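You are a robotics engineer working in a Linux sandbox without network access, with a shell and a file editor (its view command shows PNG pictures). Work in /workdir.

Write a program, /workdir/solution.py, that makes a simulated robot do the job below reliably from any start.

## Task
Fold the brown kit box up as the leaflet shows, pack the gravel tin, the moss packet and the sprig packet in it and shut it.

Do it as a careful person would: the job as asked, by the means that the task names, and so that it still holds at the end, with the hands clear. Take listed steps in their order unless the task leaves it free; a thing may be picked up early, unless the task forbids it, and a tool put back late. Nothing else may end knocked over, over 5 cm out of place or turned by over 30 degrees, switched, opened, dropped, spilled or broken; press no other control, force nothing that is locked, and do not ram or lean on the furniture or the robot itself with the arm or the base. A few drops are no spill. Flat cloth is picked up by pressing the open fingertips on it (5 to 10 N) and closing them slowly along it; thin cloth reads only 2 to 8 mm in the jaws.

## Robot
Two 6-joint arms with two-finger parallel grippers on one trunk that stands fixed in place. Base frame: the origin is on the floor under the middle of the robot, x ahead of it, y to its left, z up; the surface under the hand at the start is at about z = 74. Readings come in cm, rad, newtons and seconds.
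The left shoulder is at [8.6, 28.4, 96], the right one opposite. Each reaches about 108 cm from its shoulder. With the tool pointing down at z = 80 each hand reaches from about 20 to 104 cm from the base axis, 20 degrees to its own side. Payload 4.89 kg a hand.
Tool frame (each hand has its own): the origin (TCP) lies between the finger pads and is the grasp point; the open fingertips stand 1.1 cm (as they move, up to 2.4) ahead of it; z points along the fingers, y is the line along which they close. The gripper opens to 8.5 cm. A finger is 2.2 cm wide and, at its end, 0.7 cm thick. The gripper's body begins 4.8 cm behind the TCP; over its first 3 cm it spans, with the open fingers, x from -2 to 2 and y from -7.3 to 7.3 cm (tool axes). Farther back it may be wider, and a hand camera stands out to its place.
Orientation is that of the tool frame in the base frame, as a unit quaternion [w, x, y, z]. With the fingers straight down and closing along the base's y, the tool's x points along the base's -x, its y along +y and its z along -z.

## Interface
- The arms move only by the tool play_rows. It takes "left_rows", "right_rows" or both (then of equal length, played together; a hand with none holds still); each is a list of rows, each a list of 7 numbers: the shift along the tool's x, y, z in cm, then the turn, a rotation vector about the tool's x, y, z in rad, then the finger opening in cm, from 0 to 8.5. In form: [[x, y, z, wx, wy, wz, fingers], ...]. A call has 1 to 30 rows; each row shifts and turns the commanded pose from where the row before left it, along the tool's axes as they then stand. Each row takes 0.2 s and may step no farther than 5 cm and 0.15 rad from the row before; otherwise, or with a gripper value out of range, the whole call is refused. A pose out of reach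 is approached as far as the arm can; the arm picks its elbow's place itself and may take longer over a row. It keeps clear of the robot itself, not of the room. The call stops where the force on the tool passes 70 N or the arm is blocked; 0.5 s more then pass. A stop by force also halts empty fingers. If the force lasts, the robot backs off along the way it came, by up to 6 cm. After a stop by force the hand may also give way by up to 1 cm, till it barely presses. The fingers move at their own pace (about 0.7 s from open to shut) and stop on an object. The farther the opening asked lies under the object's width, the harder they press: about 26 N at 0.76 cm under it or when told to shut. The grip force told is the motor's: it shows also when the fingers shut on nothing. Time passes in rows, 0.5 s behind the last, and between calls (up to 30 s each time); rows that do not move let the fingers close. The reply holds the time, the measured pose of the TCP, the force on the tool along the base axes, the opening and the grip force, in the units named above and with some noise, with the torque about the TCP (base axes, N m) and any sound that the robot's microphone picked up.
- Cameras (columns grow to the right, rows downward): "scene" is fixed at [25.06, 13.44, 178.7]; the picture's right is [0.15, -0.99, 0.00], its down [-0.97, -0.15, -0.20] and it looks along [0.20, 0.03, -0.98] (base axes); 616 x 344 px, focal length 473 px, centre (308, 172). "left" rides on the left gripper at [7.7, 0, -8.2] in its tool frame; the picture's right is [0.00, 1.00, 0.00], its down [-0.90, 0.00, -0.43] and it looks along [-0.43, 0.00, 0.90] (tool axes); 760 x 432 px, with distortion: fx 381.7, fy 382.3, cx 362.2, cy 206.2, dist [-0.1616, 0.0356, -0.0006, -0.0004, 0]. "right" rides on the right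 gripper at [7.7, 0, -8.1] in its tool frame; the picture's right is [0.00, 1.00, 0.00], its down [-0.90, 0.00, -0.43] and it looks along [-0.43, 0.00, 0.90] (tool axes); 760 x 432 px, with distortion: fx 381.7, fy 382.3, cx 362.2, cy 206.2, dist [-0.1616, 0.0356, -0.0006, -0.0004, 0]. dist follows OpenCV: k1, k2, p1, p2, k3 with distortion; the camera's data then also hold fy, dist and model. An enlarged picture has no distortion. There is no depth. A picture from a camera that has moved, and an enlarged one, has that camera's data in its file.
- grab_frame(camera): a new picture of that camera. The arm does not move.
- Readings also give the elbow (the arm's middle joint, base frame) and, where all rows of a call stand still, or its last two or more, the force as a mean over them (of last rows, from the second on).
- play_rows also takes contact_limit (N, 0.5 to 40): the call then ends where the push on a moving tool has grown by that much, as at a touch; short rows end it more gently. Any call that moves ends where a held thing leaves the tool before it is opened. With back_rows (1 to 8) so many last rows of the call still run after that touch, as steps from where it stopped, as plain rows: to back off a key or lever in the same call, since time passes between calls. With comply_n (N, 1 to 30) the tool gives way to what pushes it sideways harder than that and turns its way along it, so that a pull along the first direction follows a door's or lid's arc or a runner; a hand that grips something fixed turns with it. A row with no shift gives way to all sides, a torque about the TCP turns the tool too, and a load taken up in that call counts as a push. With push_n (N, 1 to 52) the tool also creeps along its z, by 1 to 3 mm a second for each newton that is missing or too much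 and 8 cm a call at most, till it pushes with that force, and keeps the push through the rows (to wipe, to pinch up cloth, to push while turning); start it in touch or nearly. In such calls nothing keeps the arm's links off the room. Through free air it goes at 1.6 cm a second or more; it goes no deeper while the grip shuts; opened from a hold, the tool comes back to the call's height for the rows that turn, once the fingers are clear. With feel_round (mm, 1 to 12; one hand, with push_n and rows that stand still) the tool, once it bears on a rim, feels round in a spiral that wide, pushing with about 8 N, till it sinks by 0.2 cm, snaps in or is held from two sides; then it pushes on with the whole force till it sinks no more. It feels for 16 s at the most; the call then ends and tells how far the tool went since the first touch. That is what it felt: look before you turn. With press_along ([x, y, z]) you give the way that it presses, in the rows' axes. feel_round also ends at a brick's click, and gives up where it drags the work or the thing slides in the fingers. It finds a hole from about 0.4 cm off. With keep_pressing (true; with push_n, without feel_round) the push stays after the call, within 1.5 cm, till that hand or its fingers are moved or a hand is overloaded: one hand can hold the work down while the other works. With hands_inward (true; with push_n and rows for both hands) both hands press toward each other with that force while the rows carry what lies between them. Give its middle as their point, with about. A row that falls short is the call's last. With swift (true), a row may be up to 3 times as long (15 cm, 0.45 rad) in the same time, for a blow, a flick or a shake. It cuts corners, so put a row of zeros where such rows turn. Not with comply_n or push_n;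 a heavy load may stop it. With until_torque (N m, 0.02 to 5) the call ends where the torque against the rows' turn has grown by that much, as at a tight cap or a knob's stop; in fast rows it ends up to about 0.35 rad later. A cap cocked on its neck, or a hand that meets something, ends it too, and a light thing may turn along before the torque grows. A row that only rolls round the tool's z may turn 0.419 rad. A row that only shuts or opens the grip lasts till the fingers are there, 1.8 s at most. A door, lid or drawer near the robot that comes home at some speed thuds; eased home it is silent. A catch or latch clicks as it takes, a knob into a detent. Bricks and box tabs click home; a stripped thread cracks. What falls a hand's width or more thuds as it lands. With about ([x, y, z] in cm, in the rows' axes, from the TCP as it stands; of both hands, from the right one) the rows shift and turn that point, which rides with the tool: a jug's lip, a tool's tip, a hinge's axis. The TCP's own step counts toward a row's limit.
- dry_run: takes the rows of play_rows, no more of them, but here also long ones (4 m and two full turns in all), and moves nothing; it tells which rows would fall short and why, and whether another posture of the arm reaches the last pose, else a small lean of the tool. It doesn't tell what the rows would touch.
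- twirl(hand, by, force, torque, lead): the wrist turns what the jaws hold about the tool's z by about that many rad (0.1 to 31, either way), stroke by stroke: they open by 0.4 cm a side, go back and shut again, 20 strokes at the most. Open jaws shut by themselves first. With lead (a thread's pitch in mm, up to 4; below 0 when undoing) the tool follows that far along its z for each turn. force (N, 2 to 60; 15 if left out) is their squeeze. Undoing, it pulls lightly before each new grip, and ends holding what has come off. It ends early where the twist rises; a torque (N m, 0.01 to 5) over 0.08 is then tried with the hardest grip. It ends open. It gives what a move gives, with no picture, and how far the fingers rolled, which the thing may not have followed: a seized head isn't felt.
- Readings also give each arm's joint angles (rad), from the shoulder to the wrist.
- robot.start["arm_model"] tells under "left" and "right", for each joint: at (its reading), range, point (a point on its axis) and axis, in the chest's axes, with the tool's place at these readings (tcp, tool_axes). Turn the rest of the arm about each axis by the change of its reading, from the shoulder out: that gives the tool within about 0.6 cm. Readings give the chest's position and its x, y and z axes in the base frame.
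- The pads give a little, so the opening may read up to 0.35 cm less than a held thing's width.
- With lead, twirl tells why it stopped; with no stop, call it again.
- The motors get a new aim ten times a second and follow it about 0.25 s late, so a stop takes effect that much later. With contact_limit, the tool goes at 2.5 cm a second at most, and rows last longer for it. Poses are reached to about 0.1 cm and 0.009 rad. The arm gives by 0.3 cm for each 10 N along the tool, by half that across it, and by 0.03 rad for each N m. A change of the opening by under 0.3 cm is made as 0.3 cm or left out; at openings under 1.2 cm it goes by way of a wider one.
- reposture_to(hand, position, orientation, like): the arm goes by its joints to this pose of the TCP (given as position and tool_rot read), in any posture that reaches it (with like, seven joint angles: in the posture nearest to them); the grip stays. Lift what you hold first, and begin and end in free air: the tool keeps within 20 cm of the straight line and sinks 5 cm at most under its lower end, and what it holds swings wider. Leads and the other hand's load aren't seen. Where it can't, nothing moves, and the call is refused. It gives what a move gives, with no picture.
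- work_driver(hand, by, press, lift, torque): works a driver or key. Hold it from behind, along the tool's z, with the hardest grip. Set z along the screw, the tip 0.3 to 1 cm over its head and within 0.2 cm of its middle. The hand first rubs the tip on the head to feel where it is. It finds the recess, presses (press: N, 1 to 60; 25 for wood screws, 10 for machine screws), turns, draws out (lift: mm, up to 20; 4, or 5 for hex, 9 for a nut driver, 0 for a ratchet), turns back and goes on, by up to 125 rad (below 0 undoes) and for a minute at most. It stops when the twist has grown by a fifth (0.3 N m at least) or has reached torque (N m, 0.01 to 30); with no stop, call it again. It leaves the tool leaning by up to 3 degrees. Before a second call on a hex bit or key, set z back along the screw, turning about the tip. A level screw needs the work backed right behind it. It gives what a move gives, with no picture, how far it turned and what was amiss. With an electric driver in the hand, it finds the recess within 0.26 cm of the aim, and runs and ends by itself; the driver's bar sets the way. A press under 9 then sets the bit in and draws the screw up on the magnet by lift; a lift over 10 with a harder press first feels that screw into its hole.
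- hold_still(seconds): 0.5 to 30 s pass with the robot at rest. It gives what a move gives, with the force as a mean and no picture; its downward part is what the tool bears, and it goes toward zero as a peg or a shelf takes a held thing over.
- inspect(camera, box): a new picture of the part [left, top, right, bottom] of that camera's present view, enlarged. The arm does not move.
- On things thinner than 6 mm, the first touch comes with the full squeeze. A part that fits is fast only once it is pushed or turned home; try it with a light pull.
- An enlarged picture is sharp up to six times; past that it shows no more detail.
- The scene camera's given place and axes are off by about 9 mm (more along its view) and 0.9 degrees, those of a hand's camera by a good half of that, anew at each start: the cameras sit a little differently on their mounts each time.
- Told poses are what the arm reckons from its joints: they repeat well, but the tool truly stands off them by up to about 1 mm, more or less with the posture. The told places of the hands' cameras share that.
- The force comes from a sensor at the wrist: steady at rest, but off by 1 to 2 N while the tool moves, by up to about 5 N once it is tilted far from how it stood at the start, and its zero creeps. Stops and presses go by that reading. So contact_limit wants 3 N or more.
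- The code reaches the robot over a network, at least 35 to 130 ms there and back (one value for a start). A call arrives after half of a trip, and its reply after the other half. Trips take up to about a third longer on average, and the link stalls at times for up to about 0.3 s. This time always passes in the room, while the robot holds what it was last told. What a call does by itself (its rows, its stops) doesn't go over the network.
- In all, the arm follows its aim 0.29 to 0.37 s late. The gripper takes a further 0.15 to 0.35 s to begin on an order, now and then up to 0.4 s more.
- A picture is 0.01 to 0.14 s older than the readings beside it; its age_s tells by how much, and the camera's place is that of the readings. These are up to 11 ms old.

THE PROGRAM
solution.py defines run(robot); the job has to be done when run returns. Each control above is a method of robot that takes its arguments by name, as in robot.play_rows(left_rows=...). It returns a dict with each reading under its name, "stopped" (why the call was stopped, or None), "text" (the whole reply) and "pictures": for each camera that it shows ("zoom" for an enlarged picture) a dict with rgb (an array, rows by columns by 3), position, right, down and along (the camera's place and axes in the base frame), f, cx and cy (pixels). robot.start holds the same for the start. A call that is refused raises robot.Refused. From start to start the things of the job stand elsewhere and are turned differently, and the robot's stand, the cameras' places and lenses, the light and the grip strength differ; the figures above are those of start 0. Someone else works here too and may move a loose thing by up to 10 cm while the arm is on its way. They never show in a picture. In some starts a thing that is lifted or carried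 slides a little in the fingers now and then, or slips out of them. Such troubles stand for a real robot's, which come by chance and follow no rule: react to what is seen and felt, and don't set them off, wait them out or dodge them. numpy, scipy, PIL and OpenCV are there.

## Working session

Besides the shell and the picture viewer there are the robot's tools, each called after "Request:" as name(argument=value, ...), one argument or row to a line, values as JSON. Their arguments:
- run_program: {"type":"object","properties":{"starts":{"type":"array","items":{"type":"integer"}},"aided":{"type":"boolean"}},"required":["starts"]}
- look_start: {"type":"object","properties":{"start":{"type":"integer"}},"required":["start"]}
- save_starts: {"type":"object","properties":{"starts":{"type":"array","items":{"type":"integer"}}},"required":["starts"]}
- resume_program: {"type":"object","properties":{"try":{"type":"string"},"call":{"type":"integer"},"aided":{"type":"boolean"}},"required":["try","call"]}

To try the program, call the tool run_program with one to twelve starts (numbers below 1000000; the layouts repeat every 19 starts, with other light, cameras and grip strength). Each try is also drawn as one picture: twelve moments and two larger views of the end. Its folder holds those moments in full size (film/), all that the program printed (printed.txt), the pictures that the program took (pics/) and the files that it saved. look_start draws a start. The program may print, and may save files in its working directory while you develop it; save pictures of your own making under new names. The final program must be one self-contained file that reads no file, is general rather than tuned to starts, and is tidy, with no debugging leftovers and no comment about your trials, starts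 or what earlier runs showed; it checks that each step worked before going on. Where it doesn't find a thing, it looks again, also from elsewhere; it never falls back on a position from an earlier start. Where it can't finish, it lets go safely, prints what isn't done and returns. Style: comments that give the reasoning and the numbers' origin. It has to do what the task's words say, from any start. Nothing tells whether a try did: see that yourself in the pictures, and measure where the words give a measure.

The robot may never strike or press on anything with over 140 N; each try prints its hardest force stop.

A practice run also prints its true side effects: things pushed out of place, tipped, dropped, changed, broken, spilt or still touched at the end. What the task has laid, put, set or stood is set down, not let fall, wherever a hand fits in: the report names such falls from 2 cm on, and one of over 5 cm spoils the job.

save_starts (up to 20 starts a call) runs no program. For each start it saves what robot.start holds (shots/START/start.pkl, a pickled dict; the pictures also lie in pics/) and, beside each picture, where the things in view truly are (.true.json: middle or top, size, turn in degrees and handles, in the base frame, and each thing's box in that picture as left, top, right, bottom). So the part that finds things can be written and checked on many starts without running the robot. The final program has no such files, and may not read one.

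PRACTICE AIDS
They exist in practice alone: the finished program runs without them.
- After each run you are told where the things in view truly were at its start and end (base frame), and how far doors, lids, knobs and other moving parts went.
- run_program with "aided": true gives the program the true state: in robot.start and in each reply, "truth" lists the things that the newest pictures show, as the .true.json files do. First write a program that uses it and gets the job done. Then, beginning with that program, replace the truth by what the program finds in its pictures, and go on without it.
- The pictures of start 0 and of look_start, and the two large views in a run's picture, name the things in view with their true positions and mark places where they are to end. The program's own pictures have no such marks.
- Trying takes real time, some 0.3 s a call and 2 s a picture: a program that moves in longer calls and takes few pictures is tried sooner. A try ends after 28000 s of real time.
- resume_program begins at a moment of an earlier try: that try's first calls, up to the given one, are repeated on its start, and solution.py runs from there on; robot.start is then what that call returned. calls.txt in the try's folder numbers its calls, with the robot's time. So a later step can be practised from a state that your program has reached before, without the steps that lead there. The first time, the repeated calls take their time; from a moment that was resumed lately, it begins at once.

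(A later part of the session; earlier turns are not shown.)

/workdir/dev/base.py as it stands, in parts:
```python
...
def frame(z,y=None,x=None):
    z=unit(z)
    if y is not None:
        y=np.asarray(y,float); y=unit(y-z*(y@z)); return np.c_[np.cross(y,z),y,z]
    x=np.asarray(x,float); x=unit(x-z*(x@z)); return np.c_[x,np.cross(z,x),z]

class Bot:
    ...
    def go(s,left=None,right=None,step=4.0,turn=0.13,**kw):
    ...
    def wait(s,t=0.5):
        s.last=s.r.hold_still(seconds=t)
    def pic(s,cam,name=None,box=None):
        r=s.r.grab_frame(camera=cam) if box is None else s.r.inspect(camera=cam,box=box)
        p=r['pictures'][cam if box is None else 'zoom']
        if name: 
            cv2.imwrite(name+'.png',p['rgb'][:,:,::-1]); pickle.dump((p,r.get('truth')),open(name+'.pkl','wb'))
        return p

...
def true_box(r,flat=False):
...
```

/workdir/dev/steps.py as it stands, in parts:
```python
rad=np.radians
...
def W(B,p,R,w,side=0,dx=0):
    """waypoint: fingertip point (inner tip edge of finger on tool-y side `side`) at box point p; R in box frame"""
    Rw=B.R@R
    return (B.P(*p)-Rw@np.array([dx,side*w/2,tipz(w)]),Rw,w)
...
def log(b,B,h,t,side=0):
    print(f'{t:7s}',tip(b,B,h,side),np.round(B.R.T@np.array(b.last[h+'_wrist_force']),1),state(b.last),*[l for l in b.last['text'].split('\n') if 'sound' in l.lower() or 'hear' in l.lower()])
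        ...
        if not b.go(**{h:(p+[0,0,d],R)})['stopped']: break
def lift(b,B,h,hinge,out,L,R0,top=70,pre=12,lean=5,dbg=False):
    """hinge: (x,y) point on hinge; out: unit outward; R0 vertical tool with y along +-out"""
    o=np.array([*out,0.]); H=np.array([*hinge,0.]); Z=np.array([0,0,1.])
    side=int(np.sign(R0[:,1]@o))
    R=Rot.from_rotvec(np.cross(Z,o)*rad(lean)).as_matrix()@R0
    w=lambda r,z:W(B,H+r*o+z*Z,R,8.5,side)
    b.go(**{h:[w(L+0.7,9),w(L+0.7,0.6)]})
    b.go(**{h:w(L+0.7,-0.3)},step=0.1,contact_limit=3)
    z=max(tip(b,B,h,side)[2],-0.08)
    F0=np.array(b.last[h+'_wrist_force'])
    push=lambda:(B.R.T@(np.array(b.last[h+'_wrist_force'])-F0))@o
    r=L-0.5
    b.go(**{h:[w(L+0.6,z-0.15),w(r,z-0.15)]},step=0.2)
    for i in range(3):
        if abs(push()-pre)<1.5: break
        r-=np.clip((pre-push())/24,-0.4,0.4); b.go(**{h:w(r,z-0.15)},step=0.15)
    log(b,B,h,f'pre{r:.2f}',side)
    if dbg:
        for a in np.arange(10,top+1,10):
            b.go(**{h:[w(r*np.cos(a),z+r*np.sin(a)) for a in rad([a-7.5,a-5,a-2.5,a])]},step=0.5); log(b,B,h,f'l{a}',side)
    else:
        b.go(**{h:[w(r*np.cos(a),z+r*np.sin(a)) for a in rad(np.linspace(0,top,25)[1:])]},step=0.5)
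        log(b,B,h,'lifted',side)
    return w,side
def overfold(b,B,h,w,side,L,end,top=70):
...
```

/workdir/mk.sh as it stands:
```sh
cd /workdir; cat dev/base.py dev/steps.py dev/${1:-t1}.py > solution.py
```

View /workdir/pics/leafz.png

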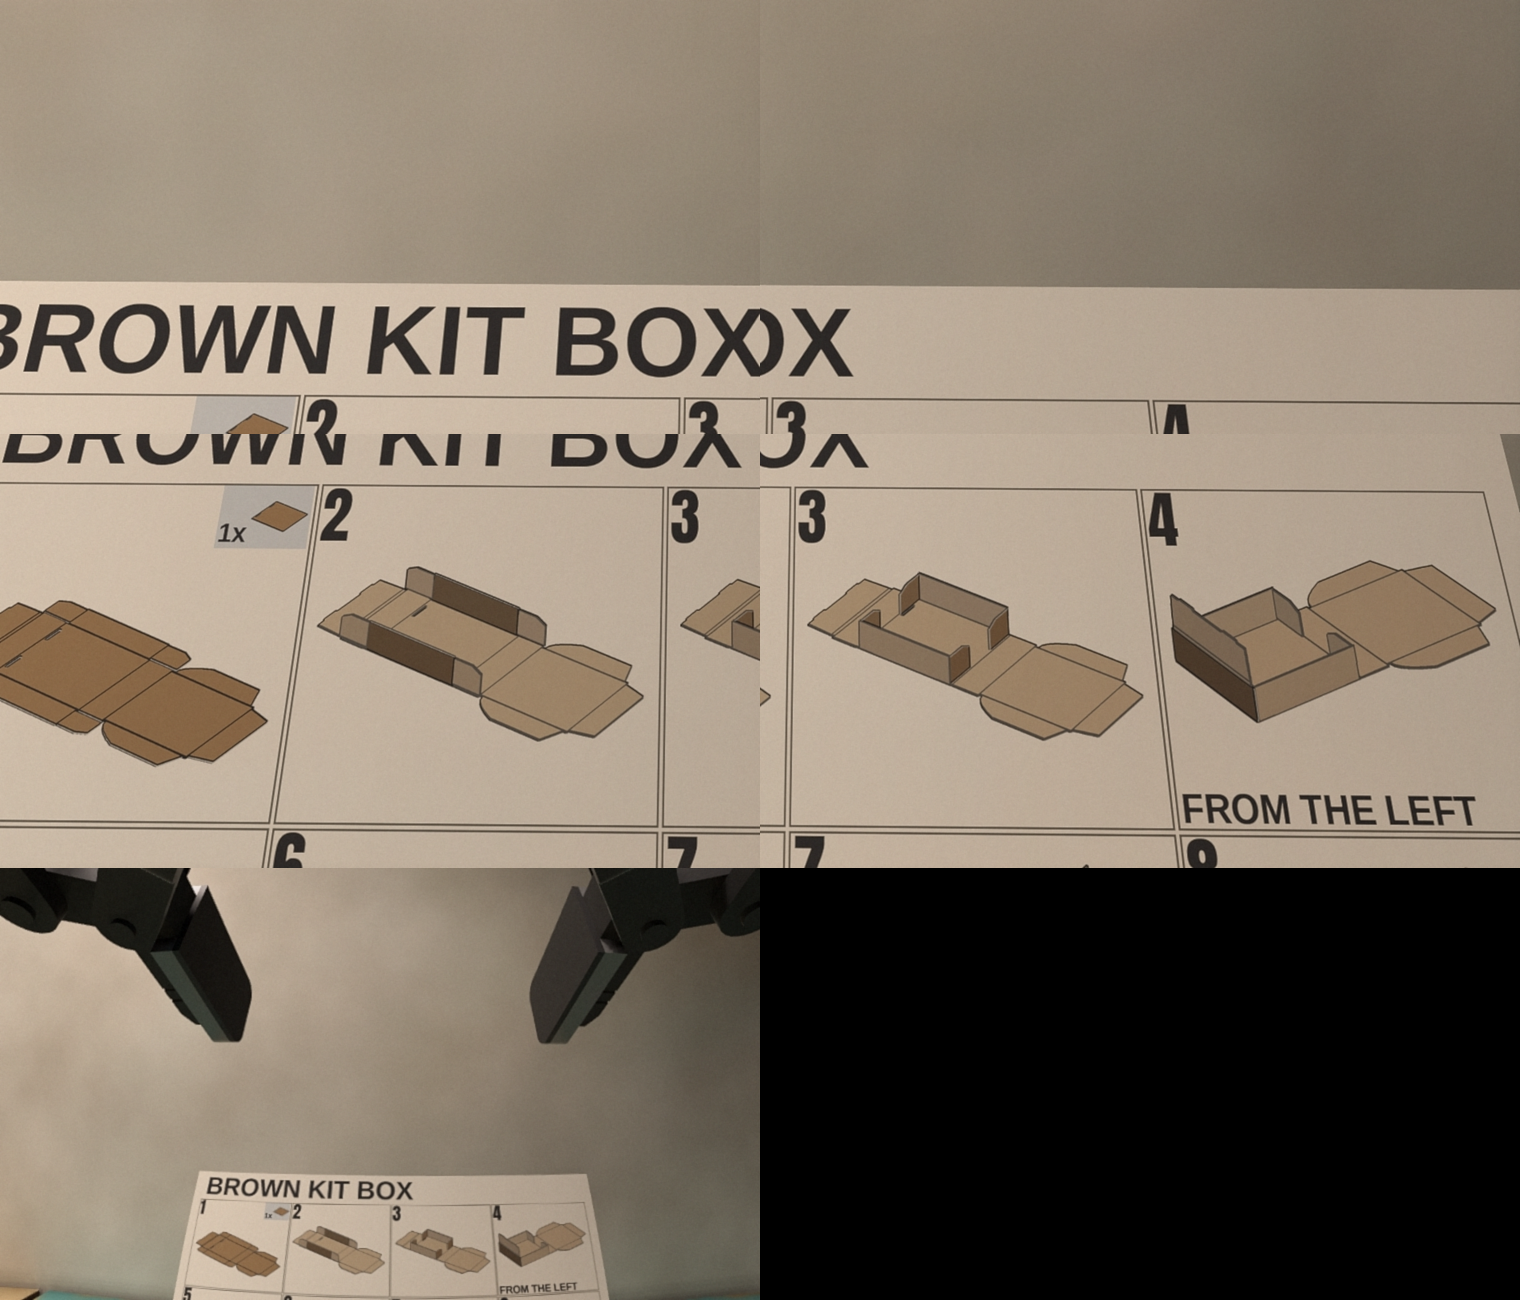

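View /workdir/runs/018_start0/film.png

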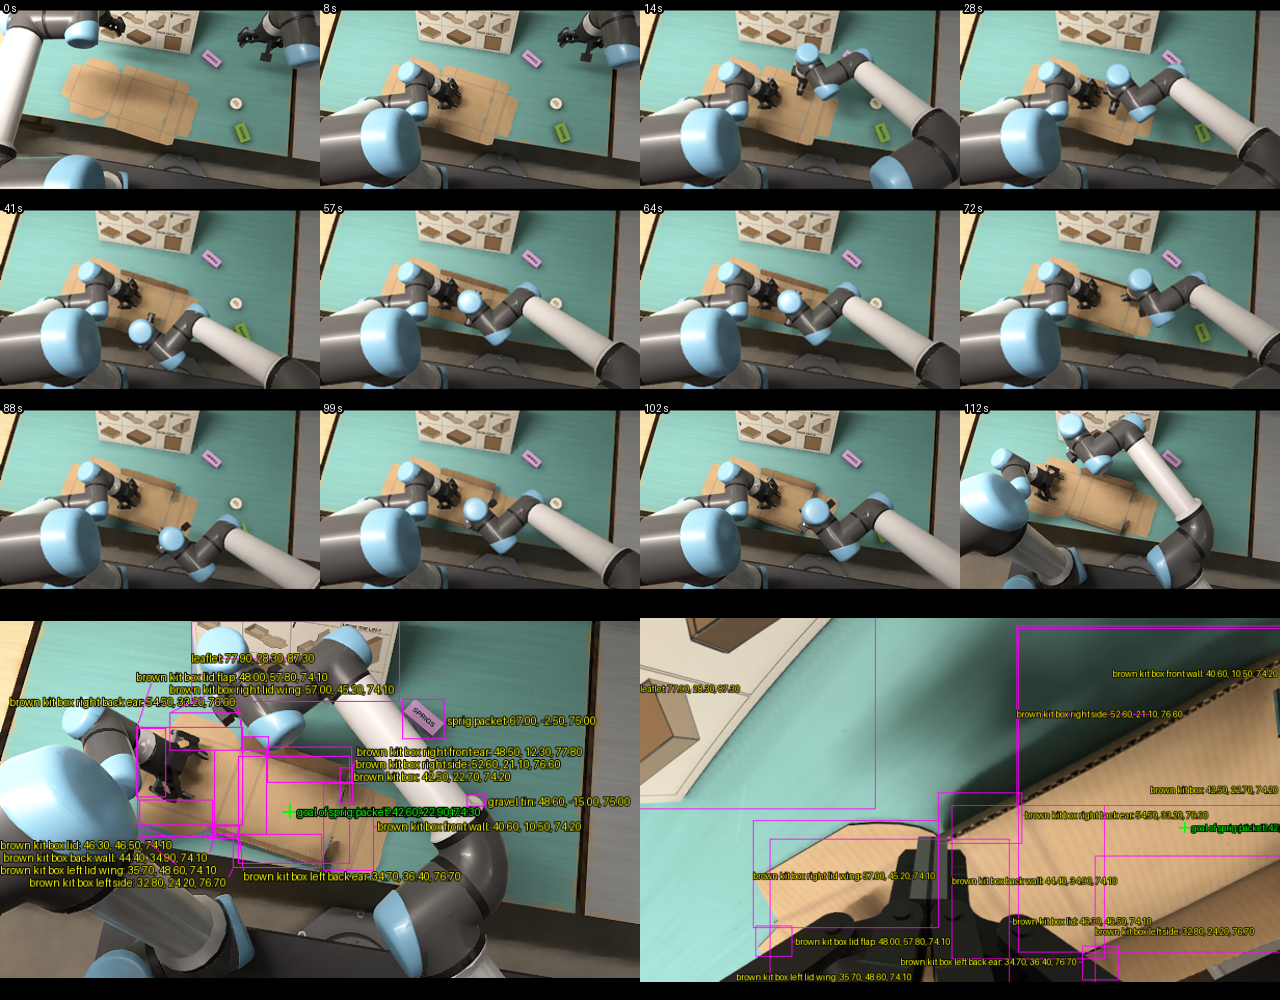

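View /workdir/pics/all0.png

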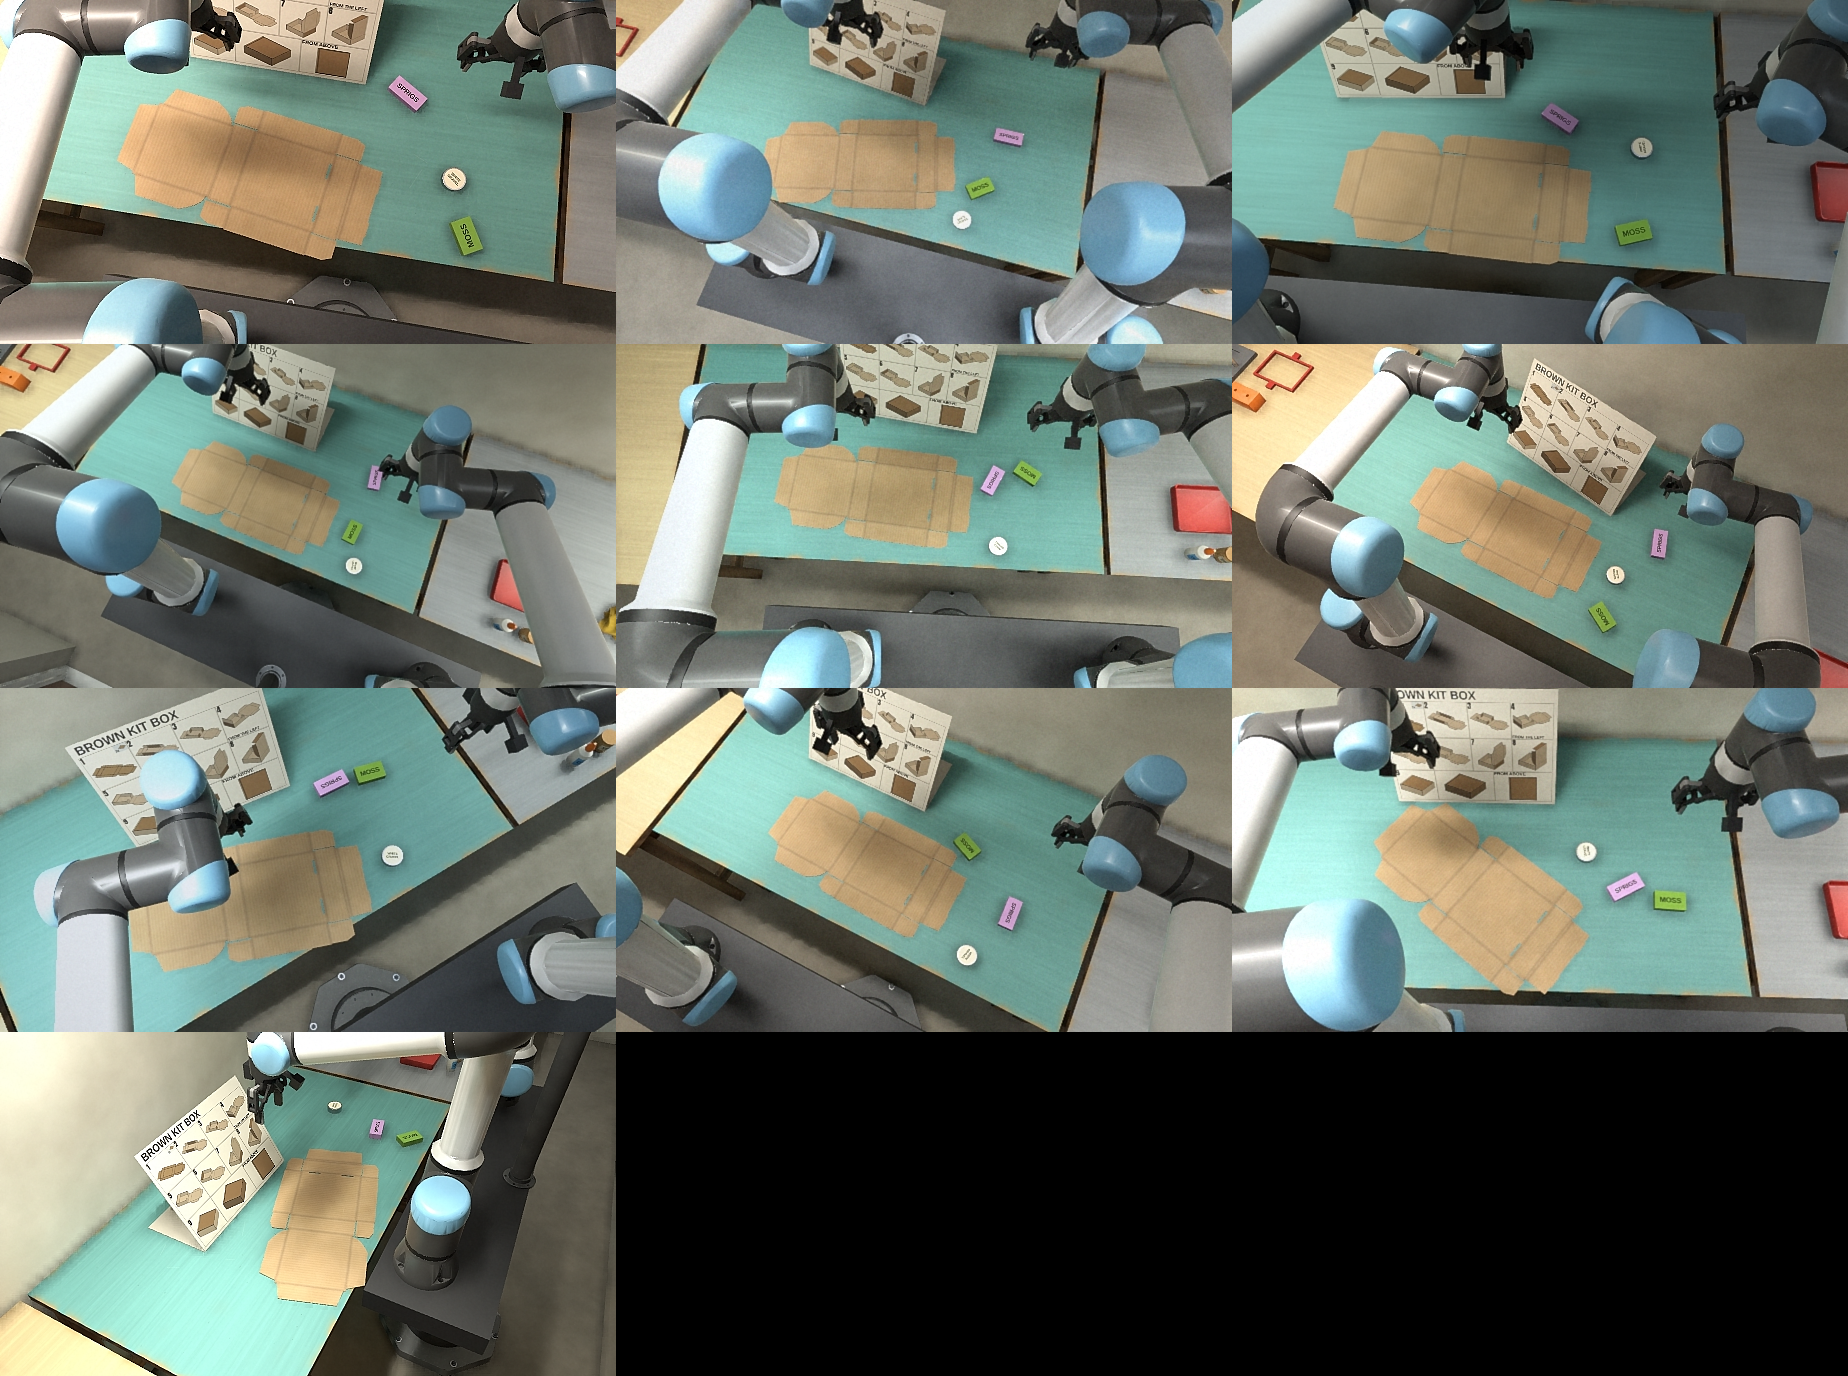

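```bash
cd /workdir && cat > dev/t2.py <<'EOF'
def run(robot):
    b=Bot(robot); b.grip['left']=3.5; b.pic('scene'); b.wait(); B=true_box(b.last)
    R=frame([0,0,-1],x=[0,-1,0]); h='right'
    def w(a,sg,gap=0,r=4.4):
        a=rad(a); n=np.array([np.sin(a),0,-np.cos(a)])*sg
        return W(B,np.array([9.15,-4,0.15])+r*np.array([np.cos(a),0,np.sin(a)])+n*(0.15+gap)+np.array([sg*0.6,0,0]),R,0)
    b.go(right=[W(B,(6,-4,9),R,0),W(B,(6,-4,4.3),R,0)])
    for a in (65,50,35,20,5):
        b.go(right=[w(x,-1) for x in np.linspace(85,a,8)],step=1); b.wait(2); log(b,B,h,f'to{a}')
        b.go(right=[w(x,-1) for x in np.linspace(a,85,8)],step=1); log(b,B,h,'free')
    b.go(right=[w(x,-1) for x in np.linspace(85,5,8)],step=1); b.wait(10); log(b,B,h,f'to{a}')
    b.go(right=[w(x,-1) for x in np.linspace(5,85,8)],step=1); log(b,B,h,'free')
    b.go(right=[W(B,(10,-4,9),R,0),W(B,(16,-4,9),R,0),W(B,(16,-4,1),R,0)])
    for a in (90,110,135):
        b.go(right=[w(x,1) for x in np.linspace(20,a,12)],step=1); b.wait(4); log(b,B,h,f'in{a}')
        b.go(right=[w(x,1) for x in np.linspace(a,20,12)],step=1); log(b,B,h,'free')
EOF
sh mk.sh t2; grep -h "FE=-" runs/*/printed.txt | head
```

```text
ear     [4.95 7.83 3.03] [ 2.6  2.  12.4] LS=60 RS=144 RFE=-15 RBE=-15 WT=1 RW=0 | [40.0, 25.2, 74.1] -23 t0
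free    [ 5.09 12.22  8.36] [-0.2 -0.1 -0.6] LS=58 RS=82 RFE=-5 RBE=-5 RW=0 | [40.1, 26.5, 74.2] -22 t0
145 [5.95 2.97] tau 31 RS=137 RFE=-4 RBE=-4  ;; free [13.21  3.81] tau -1 RS=78 RFE=-1 RBE=-1  ;; 
155 [5.7  2.62] tau 59 RS=143 RFE=-16 RBE=-16  ;; free [13.25  3.76] tau -1 RS=81 RFE=-5 RBE=-5  ;; 
160 [5.61 2.42] tau 70 RS=146 RFE=-24 RBE=-24  ;; free [13.2   3.79] tau -2 RS=83 RFE=-10 RBE=-10  ;; 
165 [5.59 2.21] tau 77 RS=149 RFE=-32 RBE=-32  ;; free [13.16  3.73] tau -2 RS=86 RFE=-19 RBE=-19  ;; 
170 [5.5  1.76] tau 71 RS=155 RFE=-55 RBE=-55  ;; free [13.21  3.77] tau -1 RS=89 RFE=-32 RBE=-32  ;; 20s [13.2   3.78] tau -0 RS=88 RFE=-32 RBE=-32  ;; 
(138, 15) tau 18 RS=134  ;; dwell tau 17 RS=135 RFE=-2 RBE=-2  ;; free tau 1 RS=80 RFE=-1 RBE=-1  ;; 
(138, 30) tau 15 RS=135 RFE=-1 RBE=-1  ;; dwell tau 14 RS=135 RFE=-1 RBE=-1  ;; free tau 0 RS=80 RFE=-1 RBE=-1  ;; 
(138, 60) tau 15 RS=135 RFE=-1 RBE=-1  ;; dwell tau 14 RS=135 RFE=-1 RBE=-1  ;; dwell tau 14 RS=135 RFE=-1 RBE=-1  ;; free tau -2 RS=80 RFE=-1 RBE=-1  ;; 
```

Request:
resume_program(
  try="018_start0",
  call=21,
  aided=true,
)

```text
start 0: the program ran to its end; ended at 154 s after 31 calls; force stops 0; side effects: refill is still touched; picture: runs/019_start0/film.png
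truly, at the start (base frame, cm): brown kit box middle [42.5, 22.5, 74.1], turned -8.0 degrees; gravel tin middle [48.6, -15.0, 75.0], turned -128.0 degrees; brown kit box inside top [42.5, 22.7, 74.3], turned -8.0 degrees; moss packet middle [36.6, -18.9, 75.0], turned 28.0 degrees; sprig packet middle [67.0, -2.5, 75.0], turned -123.0 degrees; leaflet middle [77.9, 28.3, 87.3], turned -91.0 degrees; brown kit box right lid wing middle [56.8, 45.1, 74.1], turned to 0.0 degrees (shut 90.0, open 0.0); brown kit box right back ear middle [56.0, 32.9, 74.1], turned to 0.0 degrees (shut 90.0, open 0.0); brown kit box lid middle [46.0, 46.4, 74.1], turned to 0.0 degrees (shut 90.0, open 0.0); brown kit box back wall middle [44.3, 34.7, 74.1], turned to -0.0 degrees (shut 90.0, open 0.0); brown kit box right side middle [54.2, 20.8, 74.1], turned to 0.0 degrees (shut 90.0, open 0.0); brown kit box lid flap middle [47.7, 57.6, 74.1], turned to 0.0 degrees (shut 90.0, open 0.0); brown kit box right front ear middle [52.4, 8.6, 74.1], turned to -0.0 degrees (shut 90.0, open 0.0); brown kit box left lid wing middle [35.4, 48.3, 74.1], turned to 0.0 degrees (shut 90.0, open 0.0); brown kit box left back ear middle [32.6, 36.4, 74.1], turned to 0.0 degrees (shut 90.0, open 0.0); brown kit box inner wall middle [39.8, 4.4, 74.1], turned to -0.0 degrees (shut 90.0, open 0.0)
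truly, at the end (base frame, cm): brown kit box middle [42.7, 22.6, 74.1], turned -8.0 degrees; gravel tin middle [48.6, -15.0, 75.0], turned -128.0 degrees; brown kit box inside top [42.7, 22.8, 74.3], turned -8.0 degrees; moss packet middle [36.6, -18.9, 75.0], turned 28.0 degrees; sprig packet middle [67.0, -2.5, 75.0], turned -123.0 degrees; brown kit box right side middle [52.3, 21.2, 76.7], turned to 76.3 degrees (shut 90.0, open 0.0); brown kit box back wall middle [44.4, 34.8, 74.2], turned to 0.3 degrees (shut 90.0, open 0.0); brown kit box right front ear middle [50.6, 9.1, 76.7], turned to -0.0 degrees (shut 90.0, open 0.0); brown kit box left side middle [33.0, 24.0, 76.7], turned to 77.4 degrees (shut 90.0, open 0.0); brown kit box right back ear middle [54.1, 33.3, 76.7], turned to -0.3 degrees (shut 90.0, open 0.0); brown kit box left back ear middle [34.8, 36.2, 76.7], turned to -0.2 degrees (shut 90.0, open 0.0); brown kit box front wall middle [40.9, 10.4, 74.2], turned to -0.0 degrees (shut 90.0, open 0.0); brown kit box wall top middle [40.5, 7.5, 74.2], turned to -0.0 degrees (shut 90.0, open 0.0); brown kit box lid middle [46.1, 46.5, 74.2], turned to -0.3 degrees (shut 90.0, open 0.0); brown kit box left front ear middle [31.3, 11.9, 76.7], turned to -0.0 degrees (shut 90.0, open 0.0); brown kit box inner wall middle [40.0, 4.6, 74.2], turned to -0.0 degrees (shut 90.0, open 0.0)
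truly, parts that move: brown kit box right lid wing turns from 90 (shut) to 0 (open) degrees: 0 at the start, 0 to 0 on the way, -0 at the end; brown kit box right back ear turns from 90 (shut) to 0 (open) degrees: 0 at the start, -0.3 to 0.1 on the way, -0.3 at the end; brown kit box lid turns from 90 (shut) to 0 (open) degrees: 0 at the start, -0.3 to 0 on the way, -0.3 at the end; brown kit box back wall turns from 90 (shut) to 0 (open) degrees: -0 at the start, -0 to 0.3 on the way, 0.3 at the end; brown kit box right side turns from 90 (shut) to 0 (open) degrees: 0 at the start, 0 to 133 on the way, 76.3 at the end; brown kit box lid flap turns from 90 (shut) to 0 (open) degrees: 0 at the start, 0 to 0 on the way, 0 at the end; brown kit box right front ear turns from 90 (shut) to 0 (open) degrees: -0 at the start, -0 to -0 on the way, -0 at the end; brown kit box left lid wing turns from 90 (shut) to 0 (open) degrees: 0 at the start, 0 to 0 on the way, 0 at the end
to65    [10.3  -3.94  4.08] [-0.4  0.   0.6] LS=78 RS=62 | [42.7, 22.6, 74.1] -8 t0
free    [ 8.78 -3.94  4.47] [-0.3 -0.2  0. ] LS=78 RS=62 | [42.7, 22.6, 74.1] -8 t0
to50    [11.28 -3.95  3.53] [-0.4 -0.1  0.9] LS=78 RS=49 | [42.7, 22.6, 74.1] -8 t0
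free    [ 8.81 -3.96  4.45] [-0.1 -0.3  0. ] LS=78 RS=61 | [42.7, 22.6, 74.1] -8 t0
to35    [12.04 -3.92  2.76] [-0.8 -0.7  1.3] LS=78 RS=36 | [42.7, 22.6, 74.1] -8 t0
free    [ 8.81 -3.96  4.42] [-0.1 -0.1  0.2] LS=78 RS=56 | [42.7, 22.6, 74.1] -8 t0
to20    [12.67 -3.94  1.79] [-1.  -0.8  1.9] LS=78 RS=20 | [42.7, 22.6, 74.1] -8 t0
free    [ 8.78 -3.96  4.4 ] [-0.   0.2  0.2] LS=78 RS=42 | [42.7, 22.6, 74.1] -8 t0
to5     [12.92 -3.92  0.67] [-1.1 -0.6  1.4] LS=78 RS=5 | [42.7, 22.6, 74.1] -8 t0
free    [ 8.8  -3.94  4.45] [-0.2 -0.1 -0.2] LS=78 RS=26 | [42.7, 22.6, 74.1] -8 t0
to5     [12.92 -3.95  0.61] [-0.1 -0.3  1.6] LS=78 RS=5 | [42.7, 22.6, 74.1] -8 t0
free    [ 8.79 -3.98  4.43] [-0.  -0.5 -0.2] LS=78 RS=23 | [42.7, 22.6, 74.1] -8 t0
in90    [ 9.93 -3.95  4.5 ] [ 2.3 -0.5 -0.5] LS=78 RS=95 | [42.7, 22.6, 74.1] -8 t0
free    [13.95 -3.94  1.41] [0.2 0.1 0.3] LS=78 RS=49 | [42.7, 22.6, 74.1] -8 t0
in110   [ 8.49 -3.92  4.27] [3.1 1.2 0.4] LS=78 RS=111 | [42.7, 22.6, 74.1] -8 t0
free    [13.95 -3.94  1.45] [-0.  -0.4  0.3] LS=78 RS=55 | [42.7, 22.6, 74.1] -8 t0
in135   [ 6.82 -3.97  3.34] [ 2.8 -0.4  1.2] LS=77 RS=133 | [42.7, 22.6, 74.1] -8 t0
free    [13.96 -3.96  1.47] [-0.4 -0.1  0.1] LS=77 RS=76 | [42.7, 22.6, 74.1] -8 t0
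```

```bash
cd /workdir
cat > dev/t2.py <<'EOF'
def nudge(b,B,h,sx,y=-4,to=91):
    R=frame([0,0,-1],x=[0,-1,0])
    w=lambda x,z:W(B,(sx*x,y,z),R,0)
    x=9.15+0.15+0.75+4.5*np.cos(rad(to))
    b.go(**{h:[w(13.5,9),w(13.5,4),w(x,4)]},step=2); log(b,B,h,'nudge')
    b.go(**{h:[w(13,4),w(13,9)]},step=2); log(b,B,h,'free')
def pusher(B,x,c,n,rho=0.5):
    R=frame([0,0,-1],x=[0,-1,0])
    q=np.array(c)+(0.15+rho)*np.array(n)+[0.6*np.tanh(4*n[0]),-rho]
    return W(B,(x,q[0],q[1]),R,0)
def run(robot):
    b=Bot(robot); b.grip['left']=3.5; b.grip['right']=0; b.pic('scene'); b.wait(); B=true_box(b.last); h='right'
    nudge(b,B,h,-1); nudge(b,B,h,1)
    b.go(right=W(B,(0,-22,12),frame([0,0,-1],x=[-1,0,0]),8.5))
    b.pic('scene')
    w,s=lift(b,B,h,(0,-9.65),(0,-1),10.95,frame([0,0,-1],x=[-1,0,0]),pre=7,top=50,dbg=True)
    L=10.95;a=rad(50)
    b.go(right=[w(L*np.cos(a)+1.0,L*np.sin(a)+0.3),w(L+1,L*np.sin(a)),w(L+2,L*np.sin(a))],step=1.5); log(b,B,h,'out',s)
    b.pic('scene','s0')
EOF
sh mk.sh t2
```

```text
(no output)
```

Request:
resume_program(
  try="018_start0",
  call=32,
  aided=true,
)

```text
start 0: the program ran to its end; ended at 134 s after 19 calls; force stops 0; side effects: refill is still touched; picture: runs/020_start0/film.png
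truly, at the start (base frame, cm): brown kit box middle [42.5, 22.5, 74.1], turned -8.0 degrees; gravel tin middle [48.6, -15.0, 75.0], turned -128.0 degrees; brown kit box inside top [42.5, 22.7, 74.3], turned -8.0 degrees; moss packet middle [36.6, -18.9, 75.0], turned 28.0 degrees; sprig packet middle [67.0, -2.5, 75.0], turned -123.0 degrees; leaflet middle [77.9, 28.3, 87.3], turned -91.0 degrees; brown kit box right lid wing middle [56.8, 45.1, 74.1], turned to 0.0 degrees (shut 90.0, open 0.0); brown kit box right back ear middle [56.0, 32.9, 74.1], turned to 0.0 degrees (shut 90.0, open 0.0); brown kit box lid middle [46.0, 46.4, 74.1], turned to 0.0 degrees (shut 90.0, open 0.0); brown kit box back wall middle [44.3, 34.7, 74.1], turned to -0.0 degrees (shut 90.0, open 0.0); brown kit box right side middle [54.2, 20.8, 74.1], turned to 0.0 degrees (shut 90.0, open 0.0); brown kit box lid flap middle [47.7, 57.6, 74.1], turned to 0.0 degrees (shut 90.0, open 0.0); brown kit box right front ear middle [52.4, 8.6, 74.1], turned to -0.0 degrees (shut 90.0, open 0.0); brown kit box left lid wing middle [35.4, 48.3, 74.1], turned to 0.0 degrees (shut 90.0, open 0.0); brown kit box left back ear middle [32.6, 36.4, 74.1], turned to 0.0 degrees (shut 90.0, open 0.0); brown kit box inner wall middle [39.8, 4.4, 74.1], turned to -0.0 degrees (shut 90.0, open 0.0)
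truly, at the end (base frame, cm): brown kit box middle [42.6, 22.7, 74.1], turned -9.0 degrees; gravel tin middle [48.6, -15.0, 75.0], turned -128.0 degrees; brown kit box inside top [42.6, 22.9, 74.3], turned -9.0 degrees; moss packet middle [36.6, -18.9, 75.0], turned 28.0 degrees; sprig packet middle [67.0, -2.5, 75.0], turned -123.0 degrees; brown kit box back wall middle [44.5, 34.9, 74.2], turned to 0.4 degrees (shut 90.0, open 0.0); brown kit box inner wall middle [39.7, 4.7, 74.2], turned to -0.1 degrees (shut 90.0, open 0.0); brown kit box wall top middle [40.2, 7.6, 74.2], turned to -0.1 degrees (shut 90.0, open 0.0); brown kit box right side middle [52.2, 21.2, 76.7], turned to 76.2 degrees (shut 90.0, open 0.0); brown kit box left side middle [33.0, 24.2, 76.7], turned to 77.7 degrees (shut 90.0, open 0.0); brown kit box front wall middle [40.7, 10.5, 74.2], turned to 0.6 degrees (shut 90.0, open 0.0); brown kit box right back ear middle [54.1, 33.3, 76.7], turned to 0.1 degrees (shut 90.0, open 0.0); brown kit box left back ear middle [34.9, 36.3, 76.7], turned to -0.2 degrees (shut 90.0, open 0.0); brown kit box left front ear middle [34.3, 14.3, 77.4], turned to 83.9 degrees (shut 90.0, open 0.0); brown kit box right front ear middle [48.0, 12.4, 77.4], turned to 89.8 degrees (shut 90.0, open 0.0); brown kit box lid middle [46.3, 46.5, 74.2], turned to -0.4 degrees (shut 90.0, open 0.0)
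truly, parts that move: brown kit box right lid wing turns from 90 (shut) to 0 (open) degrees: 0 at the start, 0 to 0 on the way, 0 at the end; brown kit box right back ear turns from 90 (shut) to 0 (open) degrees: 0 at the start, 0 to 0.1 on the way, 0.1 at the end; brown kit box lid turns from 90 (shut) to 0 (open) degrees: 0 at the start, -0.4 to 0 on the way, -0.4 at the end; brown kit box back wall turns from 90 (shut) to 0 (open) degrees: -0 at the start, -0 to 0.4 on the way, 0.4 at the end; brown kit box right side turns from 90 (shut) to 0 (open) degrees: 0 at the start, 0 to 92 on the way, 76.2 at the end; brown kit box lid flap turns from 90 (shut) to 0 (open) degrees: 0 at the start, 0 to 0 on the way, 0 at the end; brown kit box right front ear turns from 90 (shut) to 0 (open) degrees: -0 at the start, -0 to 153.8 on the way, 89.8 at the end; brown kit box left lid wing turns from 90 (shut) to 0 (open) degrees: 0 at the start, 0 to 0 on the way, 0 at the end
nudge   [-10.39  -3.94   3.92] [-10.7   1.3   0.4] LS=92 RS=66 LFE=84 RFE=90 WT=1 | [42.6, 22.7, 74.1] -9 t0
free    [-12.93  -4.04   8.99] [-0.3 -0.2  0. ] LS=78 RS=66 LFE=84 RFE=90 WT=1 | [42.6, 22.7, 74.1] -9 t0
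nudge   [10.35 -3.98  3.83] [10.9  1.1 -1.4] LS=78 RS=92 LFE=84 RFE=90 WT=1 | [42.6, 22.7, 74.1] -9 t0
free    [13.   -3.98  8.89] [-0.5 -0.5 -0.2] LS=78 RS=76 LFE=84 RFE=90 WT=1 | [42.5, 22.7, 74.1] -9 t0
pre10.85 [  0.04 -20.68  -0.01] [-1.5 -6.6  4.7] LS=78 RS=76 LFE=84 RFE=90 WT=0 | [42.6, 22.7, 74.1] -9 t0
l10     [  0.03 -20.46   1.84] [-0.  -5.2  0. ] LS=78 RS=76 LFE=84 RFE=90 FW=6 WT=4 IW=4 | [42.6, 22.7, 74.1] -9 t0
l20     [  0.03 -19.97   3.6 ] [ 0.2 -4.3  0. ] LS=78 RS=76 LFE=84 RFE=90 FW=12 WT=8 IW=7 | [42.6, 22.7, 74.1] -9 t0
l30     [ -0.04 -19.02   5.38] [ 0.2 -0.7 -0.3] LS=78 RS=76 LFE=84 RFE=90 FW=1 | [42.6, 22.7, 74.1] -9 t0
l40     [ -0.02 -17.96   6.89] [-0.1 -0.2 -0.3] LS=78 RS=76 LFE=84 RFE=90 FW=1 | [42.6, 22.7, 74.1] -9 t0
l50     [  0.   -16.56   8.3 ] [-0.1 -0.2 -0.2] LS=78 RS=76 LFE=84 RFE=90 FW=1 | [42.6, 22.7, 74.1] -9 t0
out     [ -0.02 -22.55   8.32] [ 0.1 -0.1  0. ] LS=78 RS=76 LFE=84 RFE=90 FW=1 | [42.6, 22.7, 74.1] -9 t0
```

```bash
cd /workdir && python3 - <<'EOF'
s=open('dev/steps.py').read()
s=s.replace("def lift(b,B,h,hinge,out,L,R0,top=70,pre=12,lean=5,dbg=False):","def lift(b,B,h,hinge,out,L,R0,top=70,pre=12,lean=5,dbg=False,curl=0):")
s=s.replace("""    if dbg:
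        for a in np.arange(10,top+1,10):
            b.go(**{h:[w(r*np.cos(a),z+r*np.sin(a)) for a in rad([a-7.5,a-5,a-2.5,a])]},step=0.5); log(b,B,h,f'l{a}',side)
    else:
        b.go(**{h:[w(r*np.cos(a),z+r*np.sin(a)) for a in rad(np.linspace(0,top,25)[1:])]},step=0.5)
""","""    def arc(a):
        q=r-curl*min(a/30,1); a=rad(a)
        return w(q*np.cos(a),z+q*np.sin(a))
    if dbg:
        for a in np.arange(10,top+1,10):
            b.go(**{h:[arc(a) for a in [a-7.5,a-5,a-2.5,a]]},step=0.5); log(b,B,h,f'l{a}',side)
    else:
        b.go(**{h:[arc(a) for a in np.linspace(0,top,25)[1:]]},step=0.5)
""")
open('dev/steps.py','w').write(s)
EOF
cat > dev/t2.py <<'EOF'
def pusher(B,x,c,n,lean=0,rho=0.5):
    t=rad(lean); R=frame([0,np.sin(t),-np.cos(t)],x=[0,-1,0])
    n=np.array(n); ux=R[1:,0]; uz=R[1:,2]
    q=np.array(c)+(0.15+rho)*n+0.6*np.tanh(4*n@ux)*ux+rho*uz
    return W(B,(x,q[0],q[1]),R,0)
def run(robot):
    b=Bot(robot); b.grip['left']=3.5; b.pic('scene'); b.wait(); B=true_box(b.last); h='right'
    w,s=lift(b,B,h,(0,-9.65),(0,-1),10.95,frame([0,0,-1],x=[-1,0,0]),pre=7,top=60,dbg=True,curl=0.5)
    L=10.95;a=rad(60)
    b.go(right=[w(L*np.cos(a)+1.0,L*np.sin(a)+0.3),w(L+1,L*np.sin(a)),w(L+3,L*np.sin(a))],step=1.5); log(b,B,h,'out',s)
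    b.pic('scene','s0')
    H=np.array([-9.65,0.15])
    def fw(a,r=9.5,gap=0):
        a=rad(a); n=np.array([-np.sin(a),-np.cos(a)])
        return pusher(B,0,H+r*np.array([-np.cos(a),np.sin(a)])+gap*n,n,30)
    R=fw(0)[1]; R=B.R.T@R
    b.go(right=[W(B,(0,-25,9),R,0),W(B,(0,-23,0.8),R,0),W(B,(0,-19.5,0.8),R,0)]); log(b,B,h,'under')
    for a in range(30,91,15):
        b.go(right=[fw(x) for x in (a-10,a-5,a)],step=1); log(b,B,h,f'fw{a}')
    b.pic('scene','s1'); b.pic('left','s1l')
    def iw(f,s=3.8,lean=0):
        f=rad(f); n=np.array([-np.cos(f),np.sin(f)])
        c=np.array([-9.65,5.46])+0.67*np.array([np.sin(f/2),np.cos(f/2)])+s*np.array([np.sin(f),np.cos(f)])
        return pusher(B,0,c,n,lean)
    for f in range(15,166,15):
        b.go(right=[iw(x,lean=max(0,30-x/2)) for x in (f-10,f-5,f)],step=1); log(b,B,h,f'iw{f}')
        if f in (45,90,135,165): b.pic('left',f's2l{f:03d}')
EOF
sh mk.sh t2; tail -12 runs/020_start0/calls.txt; head -3 runs/020_start0/calls.txt
```

```text
40 117.3 s grab_frame
41 118.9 s play_rows
42 120.9 s play_rows
43 122.9 s play_rows
44 124.2 s play_rows
45 125.9 s play_rows
46 127.4 s play_rows
47 128.9 s play_rows
48 130.3 s play_rows
49 131.8 s play_rows
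50 133.4 s play_rows
51 133.5 s grab_frame
1 3.9 s play_rows
2 5.6 s play_rows
3 7.9 s play_rows
```

Request:
resume_program(
  try="020_start0",
  call=39,
  aided=true,
)

```text
start 0: the program ran to its end; ended at 163 s after 37 calls; force stops 0; side effects: refill is still touched; picture: runs/021_start0/film.png
truly, at the start (base frame, cm): brown kit box middle [42.5, 22.5, 74.1], turned -8.0 degrees; gravel tin middle [48.6, -15.0, 75.0], turned -128.0 degrees; brown kit box inside top [42.5, 22.7, 74.3], turned -8.0 degrees; moss packet middle [36.6, -18.9, 75.0], turned 28.0 degrees; sprig packet middle [67.0, -2.5, 75.0], turned -123.0 degrees; leaflet middle [77.9, 28.3, 87.3], turned -91.0 degrees; brown kit box right lid wing middle [56.8, 45.1, 74.1], turned to 0.0 degrees (shut 90.0, open 0.0); brown kit box right back ear middle [56.0, 32.9, 74.1], turned to 0.0 degrees (shut 90.0, open 0.0); brown kit box lid middle [46.0, 46.4, 74.1], turned to 0.0 degrees (shut 90.0, open 0.0); brown kit box back wall middle [44.3, 34.7, 74.1], turned to -0.0 degrees (shut 90.0, open 0.0); brown kit box right side middle [54.2, 20.8, 74.1], turned to 0.0 degrees (shut 90.0, open 0.0); brown kit box lid flap middle [47.7, 57.6, 74.1], turned to 0.0 degrees (shut 90.0, open 0.0); brown kit box right front ear middle [52.4, 8.6, 74.1], turned to -0.0 degrees (shut 90.0, open 0.0); brown kit box left lid wing middle [35.4, 48.3, 74.1], turned to 0.0 degrees (shut 90.0, open 0.0); brown kit box left back ear middle [32.6, 36.4, 74.1], turned to 0.0 degrees (shut 90.0, open 0.0); brown kit box inner wall middle [39.8, 4.4, 74.1], turned to -0.0 degrees (shut 90.0, open 0.0)
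truly, at the end (base frame, cm): brown kit box middle [42.6, 22.7, 74.1], turned -9.0 degrees; brown kit box inside top [42.6, 22.9, 74.3], turned -9.0 degrees; moss packet middle [36.6, -18.9, 75.0], turned 28.0 degrees; sprig packet middle [67.0, -2.5, 75.0], turned -123.0 degrees; brown kit box front wall middle [40.7, 10.5, 74.1], turned to -0.0 degrees (shut 90.0, open 0.0); brown kit box right front ear middle [48.0, 12.4, 77.4], turned to 89.7 degrees (shut 90.0, open 0.0); brown kit box left front ear middle [34.3, 14.3, 77.4], turned to 83.9 degrees (shut 90.0, open 0.0); brown kit box back wall middle [44.5, 34.9, 74.2], turned to 0.3 degrees (shut 90.0, open 0.0); brown kit box wall top middle [40.2, 7.6, 74.2], turned to 3.8 degrees (shut 90.0, open 0.0); brown kit box right side middle [52.3, 21.2, 76.7], turned to 76.2 degrees (shut 90.0, open 0.0); brown kit box left side middle [33.0, 24.2, 76.7], turned to 77.7 degrees (shut 90.0, open 0.0); brown kit box inner wall middle [39.8, 4.7, 74.3], turned to -1.5 degrees (shut 90.0, open 0.0); brown kit box right back ear middle [54.2, 33.3, 76.7], turned to 0.1 degrees (shut 90.0, open 0.0); brown kit box left back ear middle [34.9, 36.3, 76.7], turned to -0.2 degrees (shut 90.0, open 0.0); brown kit box lid middle [46.4, 46.6, 74.2], turned to -0.3 degrees (shut 90.0, open 0.0); brown kit box right lid wing middle [57.1, 45.2, 74.2], turned to -0.0 degrees (shut 90.0, open 0.0)
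truly, parts that move: brown kit box right lid wing turns from 90 (shut) to 0 (open) degrees: 0 at the start, 0 to 0 on the way, -0 at the end; brown kit box right back ear turns from 90 (shut) to 0 (open) degrees: 0 at the start, 0 to 0.1 on the way, 0.1 at the end; brown kit box lid turns from 90 (shut) to 0 (open) degrees: 0 at the start, -0.4 to 0 on the way, -0.3 at the end; brown kit box back wall turns from 90 (shut) to 0 (open) degrees: -0 at the start, -0 to 0.4 on the way, 0.3 at the end; brown kit box right side turns from 90 (shut) to 0 (open) degrees: 0 at the start, 0 to 92 on the way, 76.2 at the end; brown kit box lid flap turns from 90 (shut) to 0 (open) degrees: 0 at the start, 0 to 0 on the way, 0 at the end; brown kit box right front ear turns from 90 (shut) to 0 (open) degrees: -0 at the start, -0 to 89.8 on the way, 89.7 at the end; brown kit box left lid wing turns from 90 (shut) to 0 (open) degrees: 0 at the start, 0 to 0 on the way, 0 at the end
=76 LFE=84 RFE=90 FW=8 WT=12 IW=11 | [42.6, 22.7, 74.1] -9 t0
l30     [  0.02 -18.76   5.16] [ 0.7 -6.6  1.6] LS=78 RS=76 LFE=84 RFE=90 FW=12 WT=21 IW=14 | [42.6, 22.7, 74.1] -9 t0
l40     [ -0.05 -17.55   6.59] [ 0.  -0.2 -0.1] LS=78 RS=76 LFE=84 RFE=90 WT=4 IW=-2 | [42.6, 22.7, 74.1] -9 t0
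l50     [ -0.03 -16.22   7.92] [-0.1 -0.6 -0.1] LS=78 RS=76 LFE=84 RFE=90 WT=4 IW=-2 | [42.6, 22.7, 74.1] -9 t0
l60     [ -0.   -14.79   8.94] [-0.1 -0.1  0. ] LS=78 RS=76 LFE=84 RFE=90 WT=4 IW=-2 | [42.6, 22.7, 74.1] -9 t0
out     [ -0.05 -23.6    9.37] [ 0.2 -0.5 -0.2] LS=78 RS=76 LFE=84 RFE=90 WT=4 IW=-2 | [42.6, 22.7, 74.1] -9 t0
under   [  0.05 -19.45   0.85] [ 1.5 -2.5  3.1] LS=78 RS=76 LFE=84 RFE=90 WT=2 IW=-2 | [42.6, 22.7, 74.1] -9 t0
fw30    [  0.08 -18.44   3.54] [ 1.1 -0.7  0. ] LS=78 RS=76 LFE=84 RFE=90 WT=4 IW=-2 | [42.6, 22.7, 74.1] -9 t0
fw45    [  0.02 -17.04   5.6 ] [ 1.  -0.8 -0.2] LS=78 RS=76 LFE=84 RFE=90 WT=4 IW=-2 | [42.6, 22.7, 74.1] -9 t0
fw60    [  0.03 -15.19   7.22] [ 1.2 -0.6 -0.4] LS=78 RS=76 LFE=84 RFE=90 WT=4 IW=-2 | [42.6, 22.7, 74.1] -9 t0
fw75    [ -0.01 -12.96   8.33] [ 1.1 -0.4 -0.3] LS=78 RS=76 LFE=84 RFE=90 WT=4 IW=-2 | [42.6, 22.7, 74.1] -9 t0
fw90    [  0.05 -10.56   8.8 ] [ 0.8 -0.6  0. ] LS=78 RS=76 LFE=84 RFE=90 WT=4 IW=-2 | [42.6, 22.7, 74.1] -9 t0
iw15    [ 0.03 -9.53  9.22] [ 1.  -0.6 -0.2] LS=78 RS=76 LFE=84 RFE=90 WT=4 IW=-2 | [42.6, 22.7, 74.1] -9 t0
iw30    [ 0.06 -8.53  9.  ] [ 0.1 -0.6  0.1] LS=78 RS=76 LFE=84 RFE=90 WT=4 IW=-2 | [42.6, 22.7, 74.1] -9 t0
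iw45    [ 0.13 -7.59  8.53] [ 0.  -0.1  0.2] LS=78 RS=76 LFE=84 RFE=90 WT=4 IW=-2 | [42.6, 22.7, 74.1] -9 t0
iw60    [ 0.11 -6.84  7.89] [-0.3  0.1 -0.1] LS=78 RS=76 LFE=84 RFE=90 WT=4 IW=-2 | [42.6, 22.7, 74.1] -9 t0
iw75    [ 0.16 -6.16  6.99] [-0.7  0.2  0. ] LS=78 RS=76 LFE=84 RFE=90 WT=4 IW=-2 | [42.6, 22.7, 74.1] -9 t0
iw90    [ 0.17 -5.35  5.94] [-0.4 -0.1  0. ] LS=78 RS=76 LFE=84 RFE=90 WT=4 IW=-2 | [42.6, 22.7, 74.1] -9 t0
iw105   [ 0.14 -4.77  4.9 ] [-0.2 -0.2 -0.1] LS=78 RS=76 LFE=84 RFE=90 WT=4 IW=-2 | [42.6, 22.7, 74.1] -9 t0
iw120   [ 0.09 -4.84  3.83] [-0.4  0.   0.1] LS=78 RS=76 LFE=84 RFE=90 WT=4 IW=-2 | [42.6, 22.7, 74.1] -9 t0
iw135   [ 0.18 -5.17  2.85] [-0.1 -0.1  0. ] LS=78 RS=76 LFE=84 RFE=90 WT=4 IW=-2 | [42.6, 22.7, 74.1] -9 t0
iw150   [ 0.12 -5.88  2.04] [-0.5 -0.3  0.1] LS=78 RS=76 LFE=84 RFE=90 WT=4 IW=-2 | [42.6, 22.7, 74.1] -9 t0
iw165   [ 0.13 -6.68  1.43] [-0.1 -0.1  0. ] LS=78 RS=76 LFE=84 RFE=90 WT=4 IW=-2 | [42.6, 22.7, 74.1] -9 t0
```

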